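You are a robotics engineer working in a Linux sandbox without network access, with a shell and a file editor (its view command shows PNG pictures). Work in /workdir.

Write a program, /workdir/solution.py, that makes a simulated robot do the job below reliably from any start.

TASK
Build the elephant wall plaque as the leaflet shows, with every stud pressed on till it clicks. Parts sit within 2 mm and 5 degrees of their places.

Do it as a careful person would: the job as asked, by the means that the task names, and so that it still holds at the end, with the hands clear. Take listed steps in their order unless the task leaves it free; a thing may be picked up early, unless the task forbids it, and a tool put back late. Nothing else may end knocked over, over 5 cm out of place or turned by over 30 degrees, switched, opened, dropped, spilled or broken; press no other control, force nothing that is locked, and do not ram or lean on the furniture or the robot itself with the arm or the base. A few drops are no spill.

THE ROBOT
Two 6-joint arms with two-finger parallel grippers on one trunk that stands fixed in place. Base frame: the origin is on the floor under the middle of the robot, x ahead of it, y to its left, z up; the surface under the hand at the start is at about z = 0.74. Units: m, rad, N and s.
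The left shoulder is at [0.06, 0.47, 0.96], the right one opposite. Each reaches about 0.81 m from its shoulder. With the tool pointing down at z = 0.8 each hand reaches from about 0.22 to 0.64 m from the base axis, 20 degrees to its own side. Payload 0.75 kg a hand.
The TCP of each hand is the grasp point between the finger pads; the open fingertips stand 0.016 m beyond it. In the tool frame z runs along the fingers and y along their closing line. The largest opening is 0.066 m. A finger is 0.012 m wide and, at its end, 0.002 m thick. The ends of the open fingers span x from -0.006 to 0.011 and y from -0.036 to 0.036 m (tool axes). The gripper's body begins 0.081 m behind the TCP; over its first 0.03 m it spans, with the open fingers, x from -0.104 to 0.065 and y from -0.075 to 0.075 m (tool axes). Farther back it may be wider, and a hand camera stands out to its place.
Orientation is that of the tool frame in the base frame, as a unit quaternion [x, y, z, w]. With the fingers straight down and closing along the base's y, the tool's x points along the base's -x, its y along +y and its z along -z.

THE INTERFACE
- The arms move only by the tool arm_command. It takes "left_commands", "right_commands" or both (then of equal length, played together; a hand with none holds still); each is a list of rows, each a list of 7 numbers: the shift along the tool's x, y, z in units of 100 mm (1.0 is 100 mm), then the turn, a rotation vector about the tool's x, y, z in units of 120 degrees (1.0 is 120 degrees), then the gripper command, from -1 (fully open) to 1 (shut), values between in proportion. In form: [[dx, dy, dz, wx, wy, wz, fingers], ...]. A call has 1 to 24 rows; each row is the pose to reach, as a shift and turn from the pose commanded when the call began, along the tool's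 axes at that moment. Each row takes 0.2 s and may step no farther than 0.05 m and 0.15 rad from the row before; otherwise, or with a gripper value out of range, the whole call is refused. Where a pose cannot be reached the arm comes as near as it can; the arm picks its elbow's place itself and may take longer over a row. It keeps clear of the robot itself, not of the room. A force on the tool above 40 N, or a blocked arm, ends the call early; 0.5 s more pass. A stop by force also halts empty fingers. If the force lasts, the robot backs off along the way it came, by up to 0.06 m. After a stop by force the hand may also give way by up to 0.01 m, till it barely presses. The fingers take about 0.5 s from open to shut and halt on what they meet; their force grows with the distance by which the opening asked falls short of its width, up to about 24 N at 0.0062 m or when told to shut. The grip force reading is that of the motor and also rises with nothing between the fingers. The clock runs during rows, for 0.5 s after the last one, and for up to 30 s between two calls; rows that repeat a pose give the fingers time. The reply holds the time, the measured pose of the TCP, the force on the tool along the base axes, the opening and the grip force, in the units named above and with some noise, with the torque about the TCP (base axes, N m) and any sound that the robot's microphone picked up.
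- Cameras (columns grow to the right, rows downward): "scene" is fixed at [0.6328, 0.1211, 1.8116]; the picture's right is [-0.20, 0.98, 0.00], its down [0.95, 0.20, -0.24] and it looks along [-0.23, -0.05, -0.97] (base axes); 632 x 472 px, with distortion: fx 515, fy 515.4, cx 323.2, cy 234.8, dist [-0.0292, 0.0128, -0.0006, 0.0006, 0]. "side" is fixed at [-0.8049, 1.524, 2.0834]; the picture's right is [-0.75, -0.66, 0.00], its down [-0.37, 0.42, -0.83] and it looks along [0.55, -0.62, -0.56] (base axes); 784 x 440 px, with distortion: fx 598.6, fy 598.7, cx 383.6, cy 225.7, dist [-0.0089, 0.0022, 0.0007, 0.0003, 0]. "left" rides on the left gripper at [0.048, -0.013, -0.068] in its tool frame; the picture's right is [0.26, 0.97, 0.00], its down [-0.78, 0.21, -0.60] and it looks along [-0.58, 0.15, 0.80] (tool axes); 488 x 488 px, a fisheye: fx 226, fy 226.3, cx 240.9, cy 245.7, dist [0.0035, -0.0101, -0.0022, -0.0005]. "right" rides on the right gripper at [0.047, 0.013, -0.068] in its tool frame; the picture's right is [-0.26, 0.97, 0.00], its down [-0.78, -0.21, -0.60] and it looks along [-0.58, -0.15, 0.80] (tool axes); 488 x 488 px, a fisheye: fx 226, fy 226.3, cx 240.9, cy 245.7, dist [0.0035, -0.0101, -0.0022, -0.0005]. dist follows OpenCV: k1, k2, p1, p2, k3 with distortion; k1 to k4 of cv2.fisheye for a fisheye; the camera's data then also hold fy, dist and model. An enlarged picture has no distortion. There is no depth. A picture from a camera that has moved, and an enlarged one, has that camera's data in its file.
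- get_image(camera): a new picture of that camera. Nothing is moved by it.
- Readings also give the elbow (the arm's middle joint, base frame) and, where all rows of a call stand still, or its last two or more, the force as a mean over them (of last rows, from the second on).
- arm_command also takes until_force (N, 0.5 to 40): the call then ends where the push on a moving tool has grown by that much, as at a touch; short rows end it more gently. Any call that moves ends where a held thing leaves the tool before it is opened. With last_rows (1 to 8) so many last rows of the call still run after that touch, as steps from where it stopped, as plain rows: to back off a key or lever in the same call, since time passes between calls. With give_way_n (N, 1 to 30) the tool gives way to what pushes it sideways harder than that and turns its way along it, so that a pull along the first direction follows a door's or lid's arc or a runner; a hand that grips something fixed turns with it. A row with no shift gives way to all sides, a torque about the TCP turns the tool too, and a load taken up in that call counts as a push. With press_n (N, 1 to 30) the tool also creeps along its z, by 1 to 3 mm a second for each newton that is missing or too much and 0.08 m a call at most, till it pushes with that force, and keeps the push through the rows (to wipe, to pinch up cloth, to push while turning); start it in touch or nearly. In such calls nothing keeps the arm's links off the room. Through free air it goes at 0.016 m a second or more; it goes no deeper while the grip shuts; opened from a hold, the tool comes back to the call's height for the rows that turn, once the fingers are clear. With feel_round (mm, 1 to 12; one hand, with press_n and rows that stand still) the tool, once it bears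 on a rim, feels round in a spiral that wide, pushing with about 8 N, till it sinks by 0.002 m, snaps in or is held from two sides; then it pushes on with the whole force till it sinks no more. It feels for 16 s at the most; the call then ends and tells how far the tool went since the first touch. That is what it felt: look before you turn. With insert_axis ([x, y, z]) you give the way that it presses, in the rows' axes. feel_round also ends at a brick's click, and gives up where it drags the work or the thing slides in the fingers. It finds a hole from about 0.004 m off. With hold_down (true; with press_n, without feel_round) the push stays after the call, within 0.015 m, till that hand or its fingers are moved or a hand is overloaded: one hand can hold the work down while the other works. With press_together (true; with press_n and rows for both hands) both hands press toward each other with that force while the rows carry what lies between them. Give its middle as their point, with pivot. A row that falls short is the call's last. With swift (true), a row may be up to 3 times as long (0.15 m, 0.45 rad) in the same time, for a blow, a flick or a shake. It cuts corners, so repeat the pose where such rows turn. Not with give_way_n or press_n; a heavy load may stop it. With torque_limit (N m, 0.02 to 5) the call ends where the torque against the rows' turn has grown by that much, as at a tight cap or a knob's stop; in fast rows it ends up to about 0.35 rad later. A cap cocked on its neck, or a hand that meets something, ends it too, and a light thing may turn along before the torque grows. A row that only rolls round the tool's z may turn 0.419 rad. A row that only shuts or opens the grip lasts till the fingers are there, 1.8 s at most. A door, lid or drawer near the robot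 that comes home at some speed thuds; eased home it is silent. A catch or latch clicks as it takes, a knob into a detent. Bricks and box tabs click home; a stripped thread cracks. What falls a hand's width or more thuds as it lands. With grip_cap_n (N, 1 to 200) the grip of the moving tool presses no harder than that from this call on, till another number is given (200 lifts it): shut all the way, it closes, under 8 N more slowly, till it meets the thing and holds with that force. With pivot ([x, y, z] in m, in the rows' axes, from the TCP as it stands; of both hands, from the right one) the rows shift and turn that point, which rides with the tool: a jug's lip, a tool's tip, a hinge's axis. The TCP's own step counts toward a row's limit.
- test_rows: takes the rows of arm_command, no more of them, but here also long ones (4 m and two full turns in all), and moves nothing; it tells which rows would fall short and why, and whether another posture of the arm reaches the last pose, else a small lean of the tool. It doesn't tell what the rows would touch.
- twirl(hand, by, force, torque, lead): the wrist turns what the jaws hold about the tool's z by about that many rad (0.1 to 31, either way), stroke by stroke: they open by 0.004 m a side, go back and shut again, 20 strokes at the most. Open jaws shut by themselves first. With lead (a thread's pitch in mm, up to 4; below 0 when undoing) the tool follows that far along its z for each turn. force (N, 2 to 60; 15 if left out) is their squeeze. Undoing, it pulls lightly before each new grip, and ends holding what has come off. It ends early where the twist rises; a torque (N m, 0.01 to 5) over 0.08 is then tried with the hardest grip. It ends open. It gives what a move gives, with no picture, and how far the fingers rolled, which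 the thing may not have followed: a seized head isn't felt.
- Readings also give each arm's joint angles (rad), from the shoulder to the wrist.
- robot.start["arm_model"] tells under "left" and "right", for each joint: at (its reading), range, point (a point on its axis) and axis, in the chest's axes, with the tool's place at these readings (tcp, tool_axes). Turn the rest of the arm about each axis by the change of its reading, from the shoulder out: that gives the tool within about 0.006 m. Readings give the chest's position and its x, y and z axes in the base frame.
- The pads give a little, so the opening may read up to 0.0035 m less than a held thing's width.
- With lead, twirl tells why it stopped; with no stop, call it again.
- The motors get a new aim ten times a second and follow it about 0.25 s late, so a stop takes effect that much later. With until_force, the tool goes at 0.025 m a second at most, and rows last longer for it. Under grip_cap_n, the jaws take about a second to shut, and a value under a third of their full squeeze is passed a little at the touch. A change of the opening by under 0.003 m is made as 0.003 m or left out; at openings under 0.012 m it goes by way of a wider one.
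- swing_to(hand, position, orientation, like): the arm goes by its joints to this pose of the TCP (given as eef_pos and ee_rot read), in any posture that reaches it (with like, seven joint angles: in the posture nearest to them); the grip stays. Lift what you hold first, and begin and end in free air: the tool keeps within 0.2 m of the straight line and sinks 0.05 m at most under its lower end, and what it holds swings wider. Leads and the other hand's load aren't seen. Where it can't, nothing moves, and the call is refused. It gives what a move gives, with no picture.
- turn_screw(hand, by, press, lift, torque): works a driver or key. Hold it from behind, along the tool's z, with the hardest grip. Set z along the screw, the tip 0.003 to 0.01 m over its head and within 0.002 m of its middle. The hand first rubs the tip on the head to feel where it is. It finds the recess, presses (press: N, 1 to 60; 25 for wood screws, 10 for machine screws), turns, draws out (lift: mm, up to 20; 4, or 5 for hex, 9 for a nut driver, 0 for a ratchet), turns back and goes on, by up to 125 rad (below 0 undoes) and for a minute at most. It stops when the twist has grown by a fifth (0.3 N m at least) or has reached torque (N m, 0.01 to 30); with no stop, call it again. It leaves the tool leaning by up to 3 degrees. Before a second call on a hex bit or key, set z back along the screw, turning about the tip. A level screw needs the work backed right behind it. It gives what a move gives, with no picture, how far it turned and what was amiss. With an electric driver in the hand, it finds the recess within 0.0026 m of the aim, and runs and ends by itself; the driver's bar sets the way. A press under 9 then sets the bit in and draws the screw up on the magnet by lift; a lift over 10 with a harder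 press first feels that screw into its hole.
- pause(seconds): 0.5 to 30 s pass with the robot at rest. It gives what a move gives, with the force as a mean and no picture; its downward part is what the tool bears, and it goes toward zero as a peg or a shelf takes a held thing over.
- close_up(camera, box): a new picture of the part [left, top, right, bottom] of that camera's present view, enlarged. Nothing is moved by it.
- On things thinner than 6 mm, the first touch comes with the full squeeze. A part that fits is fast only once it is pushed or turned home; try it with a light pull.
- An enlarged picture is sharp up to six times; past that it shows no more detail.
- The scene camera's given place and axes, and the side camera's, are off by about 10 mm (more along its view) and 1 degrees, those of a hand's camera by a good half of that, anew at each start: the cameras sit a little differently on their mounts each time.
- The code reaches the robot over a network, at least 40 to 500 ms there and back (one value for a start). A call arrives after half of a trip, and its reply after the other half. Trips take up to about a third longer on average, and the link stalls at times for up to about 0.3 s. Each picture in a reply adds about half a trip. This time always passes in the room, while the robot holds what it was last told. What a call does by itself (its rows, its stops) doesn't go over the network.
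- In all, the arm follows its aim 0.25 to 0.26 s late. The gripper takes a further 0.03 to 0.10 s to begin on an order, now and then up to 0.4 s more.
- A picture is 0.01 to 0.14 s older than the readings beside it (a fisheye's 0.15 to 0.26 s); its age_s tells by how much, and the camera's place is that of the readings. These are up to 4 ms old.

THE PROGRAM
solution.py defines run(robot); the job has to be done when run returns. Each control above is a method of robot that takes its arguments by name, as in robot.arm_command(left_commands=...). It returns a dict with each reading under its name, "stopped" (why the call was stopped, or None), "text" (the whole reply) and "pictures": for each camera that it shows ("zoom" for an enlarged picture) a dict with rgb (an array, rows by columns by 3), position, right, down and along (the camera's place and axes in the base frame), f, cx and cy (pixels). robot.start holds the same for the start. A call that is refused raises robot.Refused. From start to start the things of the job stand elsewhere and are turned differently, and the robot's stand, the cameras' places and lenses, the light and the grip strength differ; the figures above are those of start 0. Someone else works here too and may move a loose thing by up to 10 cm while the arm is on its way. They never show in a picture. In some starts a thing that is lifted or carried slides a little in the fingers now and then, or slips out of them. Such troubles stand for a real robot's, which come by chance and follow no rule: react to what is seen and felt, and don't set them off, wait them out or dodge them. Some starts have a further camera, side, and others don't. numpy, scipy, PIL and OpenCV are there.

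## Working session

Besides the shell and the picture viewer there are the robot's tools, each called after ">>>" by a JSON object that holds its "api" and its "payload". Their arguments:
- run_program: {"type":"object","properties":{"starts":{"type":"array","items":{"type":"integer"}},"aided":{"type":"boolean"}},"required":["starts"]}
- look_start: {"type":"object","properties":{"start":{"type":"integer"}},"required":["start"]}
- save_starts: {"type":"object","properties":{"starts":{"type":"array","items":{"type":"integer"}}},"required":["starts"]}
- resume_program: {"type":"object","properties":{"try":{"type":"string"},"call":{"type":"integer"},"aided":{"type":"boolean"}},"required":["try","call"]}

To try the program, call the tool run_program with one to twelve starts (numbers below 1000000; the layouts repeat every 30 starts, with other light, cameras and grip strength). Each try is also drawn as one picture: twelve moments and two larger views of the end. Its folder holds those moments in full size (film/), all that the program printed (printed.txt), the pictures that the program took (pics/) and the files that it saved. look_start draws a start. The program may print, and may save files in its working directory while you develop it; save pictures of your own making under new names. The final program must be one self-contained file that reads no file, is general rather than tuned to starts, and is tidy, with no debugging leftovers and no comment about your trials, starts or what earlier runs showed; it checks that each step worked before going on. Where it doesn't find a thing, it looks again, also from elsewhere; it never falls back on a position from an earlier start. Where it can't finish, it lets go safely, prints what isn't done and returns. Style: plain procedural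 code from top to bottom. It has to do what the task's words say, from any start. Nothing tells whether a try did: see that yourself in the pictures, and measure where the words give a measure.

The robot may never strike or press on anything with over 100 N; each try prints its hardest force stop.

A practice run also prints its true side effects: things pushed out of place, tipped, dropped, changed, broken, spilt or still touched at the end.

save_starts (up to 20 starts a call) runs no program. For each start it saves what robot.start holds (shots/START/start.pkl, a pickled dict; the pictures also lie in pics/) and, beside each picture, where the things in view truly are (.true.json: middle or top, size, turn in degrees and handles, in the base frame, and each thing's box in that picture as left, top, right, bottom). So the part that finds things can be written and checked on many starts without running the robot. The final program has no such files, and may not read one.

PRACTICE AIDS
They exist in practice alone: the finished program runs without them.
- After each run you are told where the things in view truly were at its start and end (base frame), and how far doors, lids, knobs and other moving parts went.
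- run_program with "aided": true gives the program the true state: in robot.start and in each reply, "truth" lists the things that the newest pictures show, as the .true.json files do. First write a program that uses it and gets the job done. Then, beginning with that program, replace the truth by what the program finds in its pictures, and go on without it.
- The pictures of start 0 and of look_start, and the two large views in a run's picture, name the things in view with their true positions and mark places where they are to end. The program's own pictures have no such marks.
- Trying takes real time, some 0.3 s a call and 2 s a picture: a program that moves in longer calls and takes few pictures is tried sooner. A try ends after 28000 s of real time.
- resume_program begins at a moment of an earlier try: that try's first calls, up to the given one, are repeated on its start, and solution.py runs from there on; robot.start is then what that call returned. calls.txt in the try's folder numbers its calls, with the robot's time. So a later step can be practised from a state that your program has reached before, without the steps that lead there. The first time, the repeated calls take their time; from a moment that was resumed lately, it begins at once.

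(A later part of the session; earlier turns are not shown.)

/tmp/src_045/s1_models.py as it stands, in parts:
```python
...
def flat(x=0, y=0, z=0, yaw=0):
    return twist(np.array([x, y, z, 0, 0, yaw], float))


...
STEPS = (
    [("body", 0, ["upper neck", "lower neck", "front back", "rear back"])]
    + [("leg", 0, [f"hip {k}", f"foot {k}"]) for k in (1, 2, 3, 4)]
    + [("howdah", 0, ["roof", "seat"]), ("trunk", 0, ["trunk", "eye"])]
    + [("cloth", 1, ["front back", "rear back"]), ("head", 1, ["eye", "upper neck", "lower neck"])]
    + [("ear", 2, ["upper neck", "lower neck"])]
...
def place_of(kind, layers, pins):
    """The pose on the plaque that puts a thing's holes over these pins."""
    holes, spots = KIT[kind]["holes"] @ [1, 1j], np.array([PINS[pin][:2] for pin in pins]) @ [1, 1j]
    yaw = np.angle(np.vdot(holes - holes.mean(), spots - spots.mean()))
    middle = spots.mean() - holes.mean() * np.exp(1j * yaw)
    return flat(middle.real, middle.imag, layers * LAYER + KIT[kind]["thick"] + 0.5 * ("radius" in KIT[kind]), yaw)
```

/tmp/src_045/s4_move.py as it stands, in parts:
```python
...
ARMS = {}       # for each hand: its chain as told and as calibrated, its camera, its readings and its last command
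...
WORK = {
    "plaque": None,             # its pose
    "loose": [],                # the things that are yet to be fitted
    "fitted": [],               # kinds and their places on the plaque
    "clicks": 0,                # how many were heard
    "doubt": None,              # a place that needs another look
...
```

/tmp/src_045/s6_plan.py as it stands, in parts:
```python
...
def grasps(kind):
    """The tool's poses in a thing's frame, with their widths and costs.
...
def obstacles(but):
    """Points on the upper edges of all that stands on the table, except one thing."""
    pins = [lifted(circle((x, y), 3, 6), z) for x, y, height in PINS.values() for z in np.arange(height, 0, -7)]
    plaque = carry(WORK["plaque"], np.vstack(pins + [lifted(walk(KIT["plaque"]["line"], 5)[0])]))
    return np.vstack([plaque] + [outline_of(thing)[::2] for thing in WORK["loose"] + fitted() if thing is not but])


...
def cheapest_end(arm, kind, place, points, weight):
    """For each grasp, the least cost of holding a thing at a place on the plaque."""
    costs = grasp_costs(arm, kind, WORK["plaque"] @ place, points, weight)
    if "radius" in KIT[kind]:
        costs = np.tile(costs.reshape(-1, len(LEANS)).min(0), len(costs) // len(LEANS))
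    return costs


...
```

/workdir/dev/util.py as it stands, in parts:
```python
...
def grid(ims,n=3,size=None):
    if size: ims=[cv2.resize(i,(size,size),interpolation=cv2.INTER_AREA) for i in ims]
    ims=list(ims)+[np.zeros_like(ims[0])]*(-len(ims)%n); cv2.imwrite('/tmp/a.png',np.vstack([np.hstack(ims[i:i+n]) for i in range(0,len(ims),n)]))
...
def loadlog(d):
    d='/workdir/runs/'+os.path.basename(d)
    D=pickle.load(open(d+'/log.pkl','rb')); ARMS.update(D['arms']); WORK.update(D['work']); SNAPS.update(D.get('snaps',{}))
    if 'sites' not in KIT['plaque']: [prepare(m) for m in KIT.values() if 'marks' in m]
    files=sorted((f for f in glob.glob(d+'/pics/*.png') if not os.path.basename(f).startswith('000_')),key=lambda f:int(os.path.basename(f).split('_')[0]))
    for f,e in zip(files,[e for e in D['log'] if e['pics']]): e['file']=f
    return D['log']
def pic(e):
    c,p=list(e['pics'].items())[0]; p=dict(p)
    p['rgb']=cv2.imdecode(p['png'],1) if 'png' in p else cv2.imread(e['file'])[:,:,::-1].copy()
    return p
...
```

```bash
cd /workdir; grep -E "flip" runs/046_start129/dbg.txt | cut -c1-150; cat > /tmp/t9.py <<'EOF'
import sys; sys.path.insert(0,'/workdir/dev')
from util import *
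L=loadlog('046_start129'); ims=[]
es=[e for e in L if e['name']=='get_image']
for e in es[10:18]+[e for e in es if 'right' in e['pics']][:8]:
    ims.append(pic(e)['rgb'][:,:,::-1].copy())
grid(ims,6,240)
EOF
python /tmp/t9.py; grep -E "^\[[0-9]+\] plaque" runs/046_start129/dbg.txt | awk '{printf "%s/%s ",$3,$4}'
```

```text
[22] flip 1 [[0.92, 0.0, 0.0, 0.0, 0.37, 0.0, 0.0, 0.0], [0.77, 0.0, 0.0, 0.0, 0.0, 0.0, 0.0, 0.0]]
[43] flip 8 [[0.65, 0.84, 0.61, 0.65, 0.86, 0.59, 0.64, 0.62], [0.6, 0.7, 0.48, 0.54, 0.7, 0.5, 0.5, 0.49]]
[87] flip 7 [[0.64, 0.58, 0.83, 0.68, 0.69, 0.0, 0.71, 0.52], [0.54, 0.5, 0.68, 0.55, 0.61, 0.0, 0.58, 0.52]]
657/0.70 621/0.69 853/0.91 459/0.64 437/0.61 494/0.69 635/0.64 698/0.70 625/0.67 645/0.68 658/0.66 453/0.68 330/0.54 384/0.62 609/0.63 714/0.71 716/0.70 727/0.71 
```

View /tmp/a.png

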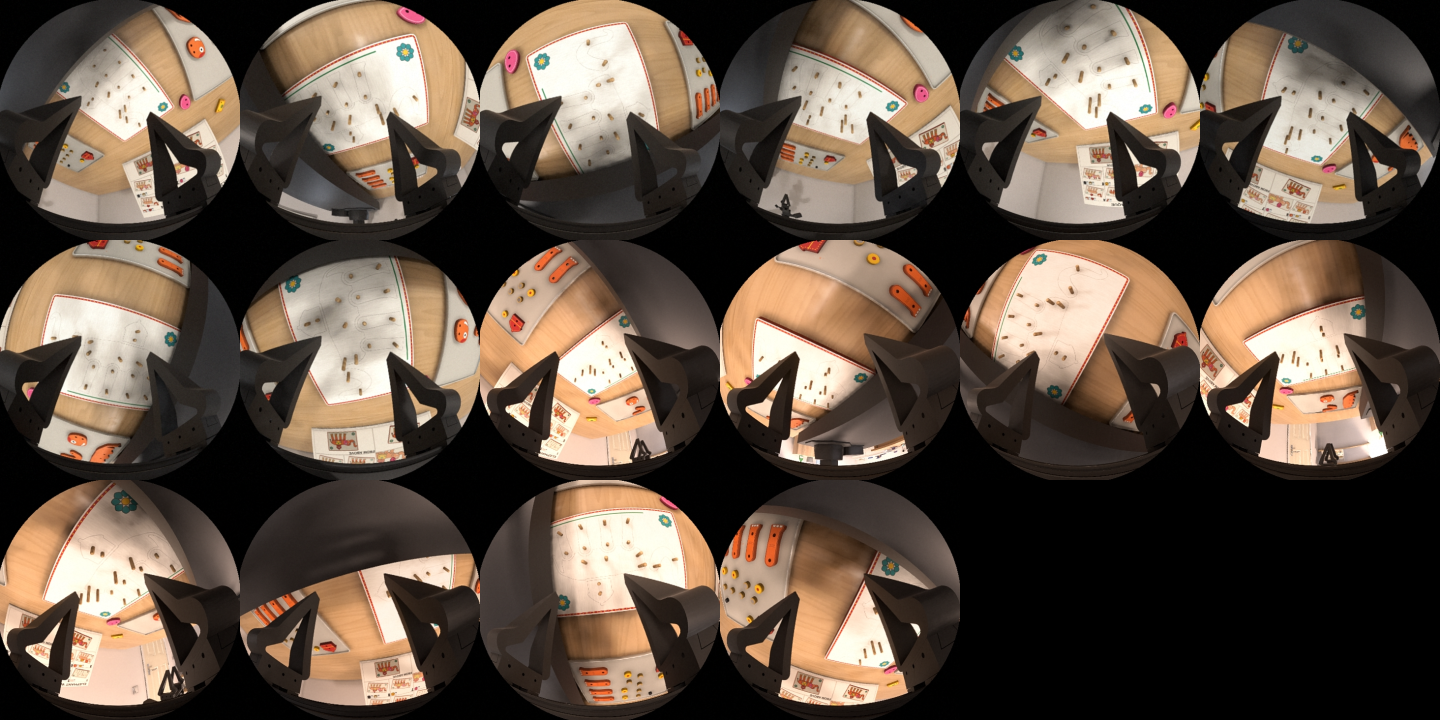

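```bash
cd /workdir; ls runs/045_start129/pics | grep -v json | grep -v zoom | sort -n | tr '\n' ' ' | cut -c1-1800; python - <<'EOF'
import cv2,glob,numpy as np
fs=sorted(glob.glob('/workdir/runs/045_start129/film/*.png'))[6:12]
ims=[cv2.imread(f) for f in fs]; h,w=ims[0].shape[:2]; print(h,w)
ims=[cv2.resize(i[int(h*.25):int(h*.8),int(w*.3):int(w*.85)],(440,330),interpolation=cv2.INTER_CUBIC) for i in ims]
cv2.imwrite('/tmp/a.png',np.vstack([np.hstack(ims[:3]),np.hstack(ims[3:])]))
EOF
```

```text
000_left.png 000_right.png 000_scene.png 000_side.png 005_left.png 008_left.png 011_left.png 014_left.png 018_left.png 021_left.png 023_left.png 027_left.png 031_left.png 034_left.png 044_left.png 054_left.png 065_right.png 068_right.png 071_right.png 075_right.png 077_right.png 080_right.png 082_right.png 086_right.png 092_left.png 097_right.png 106_right.png 111_left.png 152_left.png 154_left.png 162_left.png 164_left.png 204_left.png 207_left.png 211_left.png 220_left.png 225_left.png 229_left.png 253_left.png 258_right.png 261_right.png 272_right.png 276_right.png 289_left.png 292_left.png 299_left.png 307_left.png 314_left.png 317_left.png 327_left.png 338_left.png 352_left.png 355_left.png 367_left.png 377_left.png 391_left.png 394_left.png 404_left.png 414_left.png 430_left.png 433_left.png 445_left.png 458_right.png 465_left.png 471_left.png 474_left.png 487_left.png 497_left.png 512_left.png 515_left.png 525_left.png 534_left.png 546_left.png 549_left.png 557_left.png 566_left.png 581_left.png 584_left.png 602_left.png 607_left.png 610_left.png 620_left.png 627_left.png 633_left.png 636_left.png 645_left.png 649_left.png 652_left.png 655_left.png 658_left.png 661_left.png 664_left.png 667_left.png 670_left.png 673_left.png 676_left.png 679_left.png 683_left.png 686_left.png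 689_left.png 692_left.png 695_left.png 698_left.png 701_left.png 704_left.png 707_left.png 710_left.png 713_left.png 716_left.png 720_left.png 733_left.png 736_left.png 743_left.png 746_left.png 749_left.png 754_left.png 757_left.png 761_left.png 764_left.png 769_left.png 772_left.png 776_left.png 779_left.png 783_left.png 787_left.png 791_left.png 795_left.png 807_left.png 810_left.png 817_left.png 820_left.png 823_left.png 828_left.png 831_left.png 835_left.png 838_left.png 843_left.png 84
400 640
```

View /tmp/a.png

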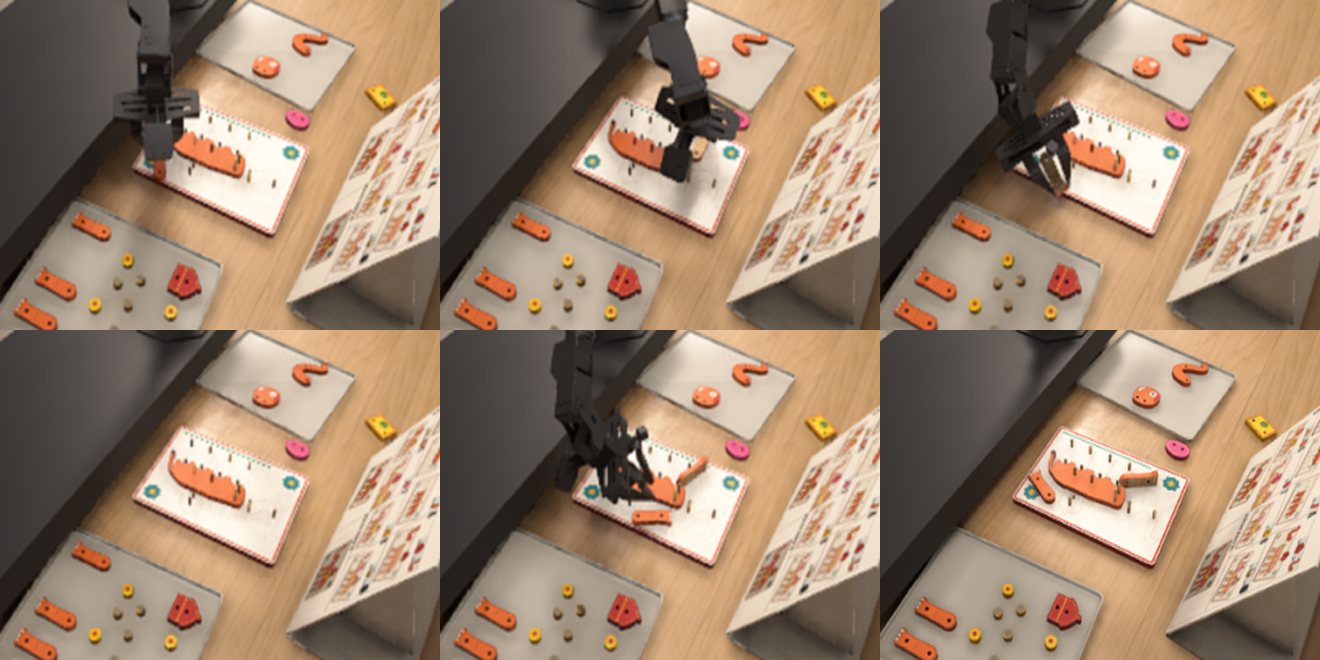

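```bash
cd /workdir
cat > /tmp/t10.py <<'EOF'
import sys; sys.path.insert(0,'/workdir/dev')
from util import *
L=loadlog('046_start131')
for a in ARMS.values(): a['true']=a['told']
WORK['loose']=[]
def worst():
    WORK['fitted']=[]; out=[]
    for kind,layers,pins in STEPS:
        place=place_of(kind,layers,pins); pts=obstacles(None)
        out.append(min((grasps(kind)[2]+cheapest_end(a,kind,place,pts,1)).min() for a in ARMS.values()))
        WORK['fitted'].append((kind,place))
    return max(out)
t=time.time()
xs=range(290,560,20)
print('      ',' '.join('%3d'%x for x in xs))
for yaw in (0,90,180,270):
  for y in (-100,0,100,200,280):
    row=[]
    for x in xs:
        WORK['plaque']=flat(x,y,753,np.radians(yaw)); w=worst(); row.append('  -' if w>99 else '%3.0f'%w)
    print('%3d %4d'%(yaw,y),' '.join(row))
print(time.time()-t)
EOF
python /tmp/t10.py
```

```text
       290 310 330 350 370 390 410 430 450 470 490 510 530 550
  0 -100   -  19   2   1   1   1   2   3   4   6   9  12   -   -
  0    0   -  19   2   3   4   5   6   8  12  13  15   -   -   -
  0  100   -  19   2   1   1   2   2   3   4   6   9   -   -   -
  0  200   -  19   2   1   1   1   1   1   1   2   3   4   6   -
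  0  280   -  19   2   1   1   1   1   1   1   1   2   3   4   5
 90 -100   1   1   1   1   1   2   2   3   4   6   7   -   -   -
 90    0   1   1   1   1   2   2   2   3   4   5   9   -   -   -
 90  100   1   1   1   1   1   1   2   2   3   3   3   4   6   8
 90  200   1   1   1   1   1   1   1   1   1   1   1   1   2   3
 90  280   1   1   1   1   1   1   1   1   1   1   1   1   1   1
180 -100   -   -  30   5   2   2   3   3   4   6   7   8   9   -
180    0   -   -  29   5   5   6   8  10   -   -   -   -   -   -
180  100   -   -  29   5   2   2   3   4   5   9   -   -   -   -
180  200   -   -  29   5   1   1   1   1   1   2   4   5   -   -
180  280   -   -  29   5   1   1   1   1   1   1   1   2   3   5
270 -100   1   1   1   1   2   2   2   3   4   5   6   9  10   -
270    0   1   1   1   1   1   2   2   2   3   4   5   -   -   -
270  100   1   1   1   1   1   1   1   2   2   3   4   5   -   -
270  200   1   1   1   1   1   1   1   1   1   1   1   1   2   3
270  280   1   1   1   1   1   1   1   1   1   1   1   1   1   1
41.81419849395752
```

```bash
cd /workdir && cp /tmp/final_045.py solution.py && wc -l solution.py src/*.py && ls dev runs && cat dev/final.sh dev/mk.sh
```

```text
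  1913 solution.py
    14 src/s0_head.py
   234 src/s1_models.py
   218 src/s2_vision.py
   124 src/s3_kin.py
   230 src/s4_move.py
   433 src/s5_look.py
   165 src/s6_plan.py
   477 src/s7_work.py
    57 src/s9_run.py
  3865 total
dev:
TZ.pkl
T_scene0.pkl
b1.py
b2.py
b3.py
b4.py
b5.py
b6.py
ba.pkl
c1.py
c2.py
c3.py
c4.py
cam.py
d1.py
d2.py
d3.py
dbg.py
e1.py
e2.py
e3.py
e4.py
e5.py
e6.py
e7.py
e8.py
e9.py
e_.py
ed.py
explib.py
f1.py
f2.py
f3.py
final.sh
full.py
g1.py
k1.py
k10.py
k11.py
k2.py
k3.pkl
k3.py
k4.py
k5.pkl
k5.py
k6.py
k7.py
k8.py
k9.py
l1.py
l10.py
l2.py
l3.py
l4.py
l5.py
l6.py
l7.py
l8.py
l9.py
m1.py
m2.py
m3.py
m4.py
mk.sh
mkr.sh
mont.py
n1.py
n2.py
n3.py
n4.py
n5.py
p1.py
part.py
pins.pkl
q1.py
q2.py
q3.py
q4.py
q5.py
q6.py
r1.py
r2.py
rest.py
s1.py
s2.py
s3.py
s4.py
s5.py
show.py
studs.pkl
t1.py
t2.py
t3.py
t4.py
t5.py
t6.py
t7.py
t8.py
t_.py
util.py
v1.py
v2.py
w.sh
x1.py
x2.py
x3.py
x_.py
xlib.py

runs:
045_start120
045_start121
045_start122
045_start123
045_start124
045_start125
045_start126
045_start127
045_start128
045_start129
045_start130
045_start131
046_start129
046_start131
#!/bin/sh
cd /workdir; cat src/s[0-9]*.py | grep -v '#D$' > solution.py; python -m py_compile solution.py; wc -l solution.py
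#!/bin/sh
# mk.sh exp.py : experiment on top of src (without s9)
cd /workdir; cat src/s[0-9]*.py dev/dbg.py dev/$1 > solution.py; python -m py_compile solution.py
```

```bash
cd /workdir && cat src/s7_work.py
```

```text
# ---------------------------------------------------------------- finding things again

def look_at(robot, point, arms, shun=None):
    """Brings one of these arms' cameras over a point, turned away from the pose shun.  Returns that arm."""
    poses, costs = [], []
    for yaw in np.radians(np.arange(0, 360, 30)):
        for lean in (-0.35, 0, 0.35):
            for slant in (0.25, 0.55):
                turn, ray = leaning((0, 0, 0), yaw, lean)[:3, :3], np.array([-np.sin(slant), 0, np.cos(slant)])
                poses.append(pose(turn, point - turn @ ([48, 0, -68] + 220 * ray)))
                sameness = 0 if shun is None else turn[:, 1] @ shun[:3, 1]
                costs.append(20 * (1 + (turn @ ray)[2]) + 2 * slant + 4 * sameness)
    poses = np.array(poses)
    costs = np.array([costs + reach_costs(arm, poses, 0.3) for arm in arms])
    which, best = np.unravel_index(costs.argmin(), costs.shape)
    take_turn(robot, arms[which])
    travel(robot, arms[which], drawn_in(arms[which]["true"], poses[best]))
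    return arms[which]


def forget(*things):
    WORK["loose"] = [other for other in WORK["loose"] if not any(other is thing for thing in things)]


def look_round(robot, point):
    """Looks anew at the things round a point, and from a second side if any are missing."""
    forget(*[thing for thing in WORK["loose"] if norm(thing["T"][:2, 3] - point[:2]) < 60])
    point, shun = np.r_[point[:2], WORK["plaque"][2, 3]], None
    for _ in range(2):
        if any(lacking(kind) for kind in KIT):
            arm = look_at(robot, point, list(ARMS.values()), shun)
            grip(robot, arm, 66)
            search(robot, arm, [kind for kind in KIT if lacking(kind)], point, 190)
            shun = tool(arm)
    dbg("look round", point, " ".join("%s%.2f" % (t["kind"][:3], t["merit"]) for t in WORK["loose"]))  #D


def refind_plaque(robot, arm):
    """Measures the plaque from high above, wherever it has got to."""
    shun = None
    if arm["thing"] is None:
        grip(robot, arm, 66)
    for _ in range(3):
        look_at(robot, WORK["plaque"][:3, 3], [arm], shun)
        picture, shun = shoot(robot, arm), tool(arm)
        found = seek_plaque(picture, WORK["plaque"][2, 3])
        if found is not None:
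            shift_plaque(found)
        if watch_plaque(picture):
            return
    raise RuntimeError("the plaque isn't to be seen")


def choose(robot, kind):
    """The loose thing of this kind to take next.  If none is known, the table is searched."""
    for x, strips in ((420, (200, 340, 480)), (560, (120, 270, 420)), (300, (0, 170, 340)), (480, (0, 270, 560))):
        for arm in ARMS.values():
            if not known(kind):
                grip(robot, arm, 66)
                survey(robot, arm, strips, x)
    things = [thing for thing in WORK["loose"] if thing["kind"] in (kind, OVER + kind)]
    if not things:
        WORK["loose"] = []
        raise RuntimeError(f"no {kind} is to be seen")
    return max(things, key=lambda thing: (thing["merit"] > WELL_SEEN, on_plaque(thing), thing["merit"]))


def on_plaque(thing):
    return (np.abs(carry(inv(WORK["plaque"]), thing["T"][:3, 3])[:2]) < KIT["plaque"]["line"].max(0)).all()


# ---------------------------------------------------------------- handling

LYING = (6, 6, 2, 0.01, 0.01, 0.15)         # how far a thing may be from where it was seen before
HELD = (4, 4, 2, 0.08, 0.08, 0.12)          # how far it may have shifted in the fingers
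PLACED = (1.5, 1.5, 6, 0.06, 0.06, 0.04)    # how far it may be from its seat on the pins
LEEWAY = 34                                 # how far the plaque may be slid


def room_for(T, width, thing):
    """How much wider than a thing the fingers may open with the tool at T."""
    return 2 * np.clip(elbow_room(T[None], np.array([width]), obstacles(thing))[0] - 1.5, 2, 9)


def mind_rim(picture, thing, index):
    """Makes the grasps dearer where a tray's rim is in the fingers' way.  Returns the room that one of them has."""
    poses, widths, _ = grasps(thing["kind"])
    room = elbow_room(thing["T"] @ poses, widths, rim_near(picture, thing))
    if room[index] < 4 and "rim" not in thing:
        thing["rim"] = np.maximum(7 - room, 0) ** 2 / 4
        raise RuntimeError(f"a tray's rim is in the way beside the {thing['kind']}")
    return room[index]


def distrust(thing):
    """Strikes a thing off the list, and asks for another look at where it seemed to be."""
    forget(thing)
    WORK["missed"].append(thing)
    WORK["doubt"] = thing["T"][:3, 3]


def find_again(robot, arm, picture, thing):
    """Measures a loose thing from close by.  One that is already fitted doesn't count."""
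    seen = measure(robot, arm, picture, thing["kind"], thing["T"], LYING)
    if seen is None or any(norm(gap(other["T"], seen)[:3]) < 6 for other in fitted()):
        distrust(thing)
        raise RuntimeError(f"the {thing['kind']} isn't where it was")
    thing["T"] = seen


def pick_up(robot, arm, thing, index):
    """Takes a loose thing by one of its grasps and lifts it."""
    kind, (poses, widths, _) = thing["kind"], grasps(thing["kind"])
    grasp, width = poses[index], widths[index]
    alike = norm(poses[:, :2, 3] - grasp[:2, 3], axis=1) / 8 + 3 * (1 - np.abs(poses[:, :2, 1] @ grasp[:2, 1])) < 1
    SHUNNED[kind, arm["hand"]] = SHUNNED.get((kind, arm["hand"]), 0) + 2 * alike
    take_turn(robot, arm)
    arm["opening"] = min(66, width + room_for(thing["T"] @ grasp, width, thing))
    travel(robot, arm, raised(thing["T"] @ grasp, 38))
    for height in (16, 0):
        picture = shoot(robot, arm)
        find_again(robot, arm, picture, thing)
        if height:
            if not on_plaque(thing):
                arm["opening"] = min(arm["opening"], width + 2 * max(4, mind_rim(picture, thing, index) - 1.5))
            move(robot, arm, raised(thing["T"] @ grasp, height))
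    WORK["doubt"] = thing["T"][:3, 3]
    left = sink(robot, arm, thing["T"] @ grasp, TIP, [9], 1.5)
    if left > 3:
        raise RuntimeError(f"the fingers don't get down beside the {kind}")
    grip(robot, arm, 0)
    dbg("picked", kind, "left %.1f" % left, "width %.1f/%.1f" % (arm["width"], width))  #D
    if not -4.5 < arm["width"] - width < 3:
        grip(robot, arm, width + 10)
        raise RuntimeError(f"the fingers have missed the {kind}")
    arm["load"], arm["thing"] = inv(tool(arm)) @ thing["T"], thing
    WORK["doubt"] = None
    thing.pop("rim", None)
    if not on_plaque(thing):
        WORK["vacant"].append(thing["T"][:2, 3])
    move(robot, arm, raised(tool(arm), 30))
    watch_load(robot, arm, shoot(robot, arm))


def pull_out(robot, thing):
    """Pulls a part away from the robot's stand with a fingertip in its middle hole, and a little back for room."""
    holes, corner = KIT[thing["kind"]]["holes"], TIP + [-4, 0, 0]
    hole, hook = lifted(holes[norm(holes, axis=1).argmin()]), leaning((-1, 0, 0), 0, LEANS[0]) @ flat(*-corner)
    arm = ARMS["left" if thing["T"][1, 3] > 0 else "right"]
    take_turn(robot, arm)
    arm["opening"] = 66
    travel(robot, arm, raised(flat(*carry(thing["T"], hole)) @ hook, 35))
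    find_again(robot, arm, shoot(robot, arm), thing)
    goal, arm["opening"] = flat(*carry(thing["T"], hole)) @ hook, 0
    WORK["doubt"] = thing["T"][:3, 3]
    move(robot, arm, raised(goal, 12))
    sink(robot, arm, raised(goal, -2.5), corner, [3.5], 1, 6.5)
    drag(robot, arm, (np.clip(282 - thing["T"][0, 3], 30, 60), 0))
    drag(robot, arm, (-12, 0))
    ease(robot, arm)
    move(robot, arm, raised(tool(arm), 45))
    forget(*[other for other in WORK["loose"] if norm(other["T"][:2, 3] - thing["T"][:2, 3]) < 150])
    WORK["doubt"] = None
    look_round(robot, thing["T"][:3, 3] + [80, 0, 0])


def tipping_pose(arm):
    """The pose in which a hand leans nearly level, with its load just over a free spot of the table."""
    points, poses, options = obstacles(arm["thing"]), [], []
    for yaw in np.radians(np.arange(0, 360, 10)):
        T = leaning((0, 0, 0), yaw, np.radians(80))
        held = carry(T @ arm["load"], KIT[arm["thing"]["kind"]]["rims"].reshape(-1, 3))
        height = WORK["plaque"][2, 3] + 6 - min(held[:, 2].min(), carry(T, BULK)[:, 2].min())
        poses.append(flat(*-held[:, :2].mean(0), height) @ T)
    around = np.vstack([(0, 0), circle((0, 0), 45, 8), circle((0, 0), 90, 8)])
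    for spot in WORK["vacant"]:
        for shift in np.vstack([lifted(around), lifted(around, 14)]):
            ends, free = flat(*lifted(spot) + shift) @ poses, norm(points[:, :2] - spot - shift[:2], axis=1).min()
            costs = reach_costs(arm, ends, 0.3) + norm(shift * [1, 1, 3]) / 20 + (max(0, 60 - free) / 15) ** 2
            costs[elbow_room(ends, np.zeros(len(ends)), points) < 0] = np.inf
            if np.isfinite(costs.min()):
                options.append((costs.min(), ends[costs.argmin()]))
    if not options:
        raise RuntimeError(f"there is no room to turn the {arm['thing']['kind']}")
    dbg("END %.1f" % min(cost for cost, _ in options), len(options))  #D
    return min(options, key=lambda option: option[0])[1]


def turn_over(robot, thing):
    """Takes an overturned part with the hand leaning far, tips it well past upright and lets it topple face up."""
    costs = np.array([taking_costs(arm, thing, obstacles(thing)) for arm in ARMS.values()])
    which, index = np.unravel_index(costs.argmin(), costs.shape)
    arm = list(ARMS.values())[which]
    dbg("TURN", arm["hand"], "%.1f" % costs.min(), deg(thing["T"]))  #D
    if not np.isfinite(costs.min()):
        distrust(thing)
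        raise RuntimeError(f"no hand can take the {thing['kind']}")
    pick_up(robot, arm, thing, index)
    end = tipping_pose(arm)
    dbg("END", end[:3, 3], end[:3, 2], posture(arm["true"], end))  #D
    above = leaning(end[:3, 3] + [0, 0, 70], np.arctan2(-end[0, 1], end[1, 1]))
    travel(robot, arm, above, rest=0)
    move(robot, arm, raised(end, 40), end)
    grip(robot, arm, 66)
    WORK["doubt"], arm["load"], arm["thing"] = end[:3, 3], None, None
    forget(thing)
    move(robot, arm, raised(end @ flat(z=-40), 20), raised(end @ flat(z=-40), 70), above)
    clear_up(robot)


def watch_load(robot, arm, picture):
    """Measures how the held thing sits in the fingers."""
    kind = arm["thing"]["kind"]
    seen = measure(robot, arm, picture, kind, tool(arm) @ arm["load"], HELD) if arm["width"] > 6 else None
    if seen is None:
        raise RuntimeError(f"the {kind} has slipped")
    arm["load"] = inv(tool(arm)) @ seen


def overhang(arm):
    """How far the fingertips stand out below the held thing's foot."""
    corners = TIP + [(x, side * arm["width"] / 2, 0) for x in (-4, 6.5) for side in (1, -1)]
    return max(0, -carry(inv(arm["load"]), corners)[:, 2].min() - KIT[arm["thing"]["kind"]]["thick"])


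def easiest(arm, places):
    """Of several places on the plaque for the held thing, the easiest one for the hand."""
    poses = WORK["plaque"] @ np.array(places) @ inv(arm["load"])
    costs = reach_costs(arm, poses, 1)
    near = np.argsort(costs)[:60]
    room = np.array([elbow_room(poses[[k]], np.array([arm["width"]]), obstacles(arm["thing"]))[0] for k in near])
    roll = np.array([posture(arm["true"], poses[k])[5] for k in near])
    costs = costs[near] + (np.maximum(10 - room, 0) / 3) ** 2 + 0.1 * roll ** 2
    return places[near[costs.argmin()]], costs.min()


def hover(robot, arm, place, height):
    """Brings the held thing over a place on the plaque, which may have been moved.  Returns a picture from there."""
    travel(robot, arm, raised(WORK["plaque"] @ place @ inv(arm["load"]), height))
    picture = shoot(robot, arm)
    if not watch_plaque(picture):
        refind_plaque(robot, arm)
        travel(robot, arm, raised(WORK["plaque"] @ place @ inv(arm["load"]), height))
        picture = shoot(robot, arm)
        watch_plaque(picture, 2)
    return picture


def line_up(robot, arm, place, spread):
    """Looks at the plaque and at the held thing.  Returns the tool's pose that puts the thing at its place."""
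    picture = shoot(robot, arm)
    watch_plaque(picture, spread)
    watch_load(robot, arm, picture)
    return WORK["plaque"] @ place @ inv(arm["load"])


def let_go(robot, arm, height=32):
    """Opens the fingers a little and lifts them clear."""
    thing = arm["thing"]
    ease(robot, arm)
    thing["T"] = tool(arm) @ arm["load"]
    grip(robot, arm, arm["width"] + 1 + min(9, room_for(tool(arm), arm["width"] + 1, thing)))
    arm["load"] = arm["thing"] = None
    move(robot, arm, raised(tool(arm), height))


def lay_down(robot, arm, places):
    """Lays the held thing on the plaque, to be taken up anew, or else back where it was taken."""
    thing = arm["thing"]
    places = [place for place in places if all(norm(place[:2, 3] - spot) > 25 for spot in WORK["tried"])]
    place, cost = easiest(arm, places) if places and len(WORK["tried"]) != 3 else (None, np.inf)
    if not np.isfinite(cost):
        place = inv(WORK["plaque"]) @ thing["T"]
    WORK["tried"].append(place[:2, 3])
    if np.isfinite(cost):
        picture = hover(robot, arm, place, 45)
    else:
        travel(robot, arm, raised(thing["T"] @ inv(arm["load"]), 45))
        picture = shoot(robot, arm)
    seen = measure(robot, arm, picture, thing["kind"], tool(arm) @ arm["load"], HELD)
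    if seen is not None:
        arm["load"] = inv(tool(arm)) @ seen
    goal = raised(WORK["plaque"] @ place @ inv(arm["load"]), overhang(arm))
    move(robot, arm, raised(goal, 14))
    if sink(robot, arm, goal, arm["load"][:3, 3], [1], 2.5) > 5 and len(WORK["tried"]) < 4:
        raise RuntimeError(f"the {thing['kind']} can't be laid down there")
    WORK["tried"].clear()
    let_go(robot, arm)
    thing["T"] = flat(*thing["T"][:2, 3], (WORK["plaque"] @ place)[2, 3], yaw_of(thing["T"]))


def hole_heights(kind, T, place):
    """How far each hole of a thing at T is above its seat, and how far off its pin."""
    holes = lifted(KIT[kind]["holes"], -KIT[kind]["thick"])
    misses = carry(inv(WORK["plaque"]) @ T, holes) - carry(place, holes)
    return misses[:, 2], norm(misses[:, :2], axis=1)


def put_on(robot, arm, place, pins):
    """Lowers the held thing over its pins, as far as it slides."""
    kind = arm["thing"]["kind"]
    model, foot = KIT[kind], place[2, 3] - KIT[kind]["thick"]
    enough, seat, skid, slant = (1.5, 0, np.inf, 0.025) if "marks" in model else (2, 1.2, 1.4, 0.045)
    gates = np.array([PINS[pin][2] - foot for pin in pins])
    lead = lifted(np.average(model["holes"], 0, gates ** 4), -model["thick"])
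    watch_load(robot, arm, hover(robot, arm, place, max(gates.max() + 14, 55 - foot)))
    goal, height = WORK["plaque"] @ place @ inv(arm["load"]), gates.max() + 7
    for offset in ((0, 0), (0, 0), (0, 0), (0.7, 0), (-0.4, 0.6), (-0.4, -0.6)):
        dbg("overhang %.1f" % overhang(arm))  #D
        if overhang(arm) > gates.min() - 3.5 or not np.isfinite(reach_costs(arm, goal[None], 1, 0)[0]):
            raise RuntimeError(f"the {kind} sits too badly in the fingers")
        for _ in range(3):
            rising = tool(arm)[2, 3] < goal[2, 3] + height + 4
            move(robot, arm, *[raised(goal, height + 6)] * int(rising), raised(goal, height))
            goal = line_up(robot, arm, place, 1)
            turn = gap(tool(arm), goal)[3:]
            dbg("lined up", deg(inv(WORK["plaque"] @ place) @ tool(arm) @ arm["load"]))  #D
            if norm(turn[:2]) < slant and abs(turn[2]) * np.ptp(model["holes"], axis=0).max() < 0.8:
                break
        descent = flat(*offset, seat) @ goal, carry(arm["load"], lead), list(gates - seat), 0.6, 8, skid
        left = sink(robot, arm, *descent)
        if np.abs(left + seat - gates + 0.9).min() < 1.3:
            wriggle(robot, arm, descent[1])
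            left = sink(robot, arm, *descent)
        if left < enough and hole_heights(kind, tool(arm) @ arm["load"], place)[1].max() < skid + 0.6:
            return
        ease(robot, arm)
        goal = line_up(robot, arm, place, 1.5)
        heights, misses = hole_heights(kind, tool(arm) @ arm["load"], place)
        dbg("STUCK", heights, deg(inv(WORK["plaque"] @ place) @ tool(arm) @ arm["load"]))  #D
        if (heights.max() < enough + 1 or (heights < gates - 3).all()) and misses.max() < skid:
            return
        height = gates.max() + 6 if "radius" in model else min(heights.max(), gates.max()) + 6
    raise RuntimeError(f"the {kind} doesn't go on its pins")


def push_on(robot, arm, thing, near, force, depth):
    """Pushes a thing down with a corner of the shut fingertips, as near to a point of its top as there is room."""
    model = KIT[thing["kind"]]
    if "marks" in model:
        spots = np.mgrid[-90:90:4, -40:40:4].reshape(2, -1).T
        spots = spots[[depth_in(model["edge"], spot) > 4.5 for spot in spots]]
    else:
        spots = near[None] / max(1, norm(near) / (model["radius"] - 3))
    spots = carry(thing["T"], lifted(spots[np.argsort(norm(spots - near, axis=1))[:30]]))
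    poses, corners, costs = [], [], []
    for yaw in np.radians(np.arange(0, 360, 20)):
        for lean in LEANS[LEANS != 0]:
            turn, corner = leaning((0, 0, 0), yaw, lean)[:3, :3], TIP + [6.5 if lean > 0 else -4, 0, 0]
            poses += [pose(turn, spot - turn @ corner) for spot in spots]
            corners += [corner] * len(spots)
            costs += list(0.2 * np.arange(len(spots)) + (lean / 0.3) ** 2 - turn[:, 1] @ tool(arm)[:3, 1])
    poses = np.array(poses)
    room = elbow_room(poses, np.zeros(len(poses)), obstacles(thing))
    costs = costs + reach_costs(arm, poses, 0.6) + 3 * np.maximum(3 - room, 0)
    goal, corner = poses[costs.argmin()], corners[costs.argmin()]
    dbg("push on %.1f lean %.0f" % (costs.min(), np.degrees(np.arcsin(goal[2, 0]))))  #D
    arm["opening"] = 0
    move(robot, arm, raised(goal, 36), raised(goal, 10))
    sink(robot, arm, raised(goal, -1.5), corner, [2.5], 1, 4.5)
    press(robot, arm, corner, force, depth)
    move(robot, arm, raised(tool(arm), 35), rest=0)
    grip(robot, arm, 50)


def make_sure(robot, arm, thing, place, pins, clicks):
    """Looks whether a thing is on its pins, and pushes a part down to its seat and a stud till it clicks."""
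    kind = thing["kind"]
    is_stud = "radius" in KIT[kind]
    gates = np.array([PINS[pin][2] for pin in pins]) - place[2, 3] + KIT[kind]["thick"]
    for attempt in range(5):
        if is_stud and WORK["clicks"] > clicks:
            return
        picture = shoot(robot, arm)
        watch_plaque(picture, 2)
        seen = measure(robot, arm, picture, kind, WORK["plaque"] @ place, PLACED)
        seen = measure(robot, arm, picture, kind, thing["T"], PLACED) if seen is None else seen
        if seen is None:
            break
        thing["T"] = seen
        heights, misses = hole_heights(kind, seen, place)
        dbg("CHECK", kind, heights, misses)  #D
        if misses.max() > 2 + 0.1 * heights.max() or (heights > gates - 1).any():
            break
        if (attempt > 0 and heights.max() < 0.65) if is_stud else heights.max() < 1.3:
            return
        near = np.average(KIT[kind]["holes"], 0, np.maximum(heights, 0.1) ** 2)
        if is_stud:
            near = carry(inv(seen) @ WORK["plaque"], place[:3, 3] + [0, 0, heights[0]])[:2]
        push_on(robot, arm, thing, near, 29 if is_stud else 14, heights.max() + 5)
    if is_stud and WORK["clicks"] > clicks:
        return
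    WORK["doubt"] = thing["T"][:3, 3] if seen is None else None
    raise RuntimeError(f"the {kind} doesn't sit at its place")


def advance(robot, kind, place, pins):
    """Takes a thing one leg of its way.  Says whether it now sits at its place."""
    slide_plaque(robot)
    thing = choose(robot, kind)
    if thing["kind"] != kind:
        turn_over(robot, thing)
        return False
    cost, arm, index, end = plan(thing, place)
    dbg("PLAN", kind, arm["hand"], "%.1f" % cost, np.degrees(LEANS[index % len(LEANS)]), "final" if end is place else deg(end), "at", grasps(kind)[0][index][:2, 3].round(), "%.0f" % np.degrees(yaw_of(grasps(kind)[0][index])))  #D
    if cost > 8 and thing["T"][0, 3] < 265 and "marks" in KIT[kind] and not on_plaque(thing):
        pull_out(robot, thing)
        return False
    if not np.isfinite(cost):
        distrust(thing)
        forget(*filter(on_plaque, WORK["loose"]))
        raise RuntimeError(f"no hand can bring the {kind} to its place")
    pick_up(robot, arm, thing, index)
    SHUNNED.clear()
    if end is not place:
        lay_down(robot, arm, turns_of(kind, end))
        return False
    place, clicks = easiest(arm, turns_of(kind, place))[0], WORK["clicks"]
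    put_on(robot, arm, place, pins)
    let_go(robot, arm)
    make_sure(robot, arm, thing, place, pins, clicks)
    WORK["fitted"].append((kind, place))
    forget(thing, *[other for other in WORK["loose"] if not needed(other["kind"].removeprefix(OVER))])
    return True


def clear_up(robot):
    """After a trouble: empties the hands, lifts them, and looks again where things may have changed."""
    for arm in ARMS.values():
        ease(robot, arm)
        if flipped(arm):
            park(robot, arm)
        if arm["thing"] is not None and arm["width"] > 6:
            lay_down(robot, arm, resting_places(arm["thing"]["kind"], obstacles(arm["thing"])))
        elif arm["thing"] is not None:
            WORK["doubt"] = (tool(arm) @ arm["load"])[:3, 3]
            WORK["dropped"].add(arm["thing"]["kind"])
            forget(arm["thing"])
            arm["load"] = arm["thing"] = None
        low = WORK["plaque"][2, 3] + 62 - carry(tool(arm), TIP)[2]
        if low > 5:
            move(robot, arm, raised(tool(arm), low))
    point, WORK["doubt"] = WORK["doubt"], None
    if point is not None:
        look_round(robot, point)


def slide_plaque(robot):
    """If the plaque is hard to reach, slides it by a pin that is still free: no more than LEEWAY in all."""
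    here, slid = WORK["plaque"][:2, 3], sum(WORK["slides"])
    wanted = slid + LEEWAY * np.sign(np.clip(here, (345, -20), (455, 200)) - here)
    shift = wanted / max(1, norm(wanted) / LEEWAY) - slid
    if norm(shift) < 15 or len(WORK["slides"]) > 3 or "cloth" in dict(WORK["fitted"]):
        return
    WORK["slides"].append(np.zeros(2))
    pin, (poses, _, own) = flat(*PINS["front back"]), grasps("pin")
    ends = [end @ WORK["plaque"] @ pin @ poses for end in (flat(), flat(*shift))]
    costs = np.array([own + sum(reach_costs(arm, end, 0.5) for end in ends) for arm in ARMS.values()])
    which, index = np.unravel_index(costs.argmin(), costs.shape)
    arm, grasp = list(ARMS.values())[which], pin @ poses[index]
    take_turn(robot, arm)
    arm["opening"] = 24
    travel(robot, arm, raised(WORK["plaque"] @ grasp, 45))
    if watch_plaque(shoot(robot, arm)):
        move(robot, arm, raised(WORK["plaque"] @ grasp, 22))
        if sink(robot, arm, WORK["plaque"] @ grasp, TIP, [15], 1.5) < 4:
            grip(robot, arm, 0)
            start = tool(arm)
            drag(robot, arm, shift)
            ease(robot, arm)
            WORK["slides"][-1] = shift
            WORK["plaque"] = flat(*gap(start, tool(arm))[:2]) @ WORK["plaque"]
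            grip(robot, arm, 24)
        move(robot, arm, raised(tool(arm), 45))
    refind_plaque(robot, arm)
```

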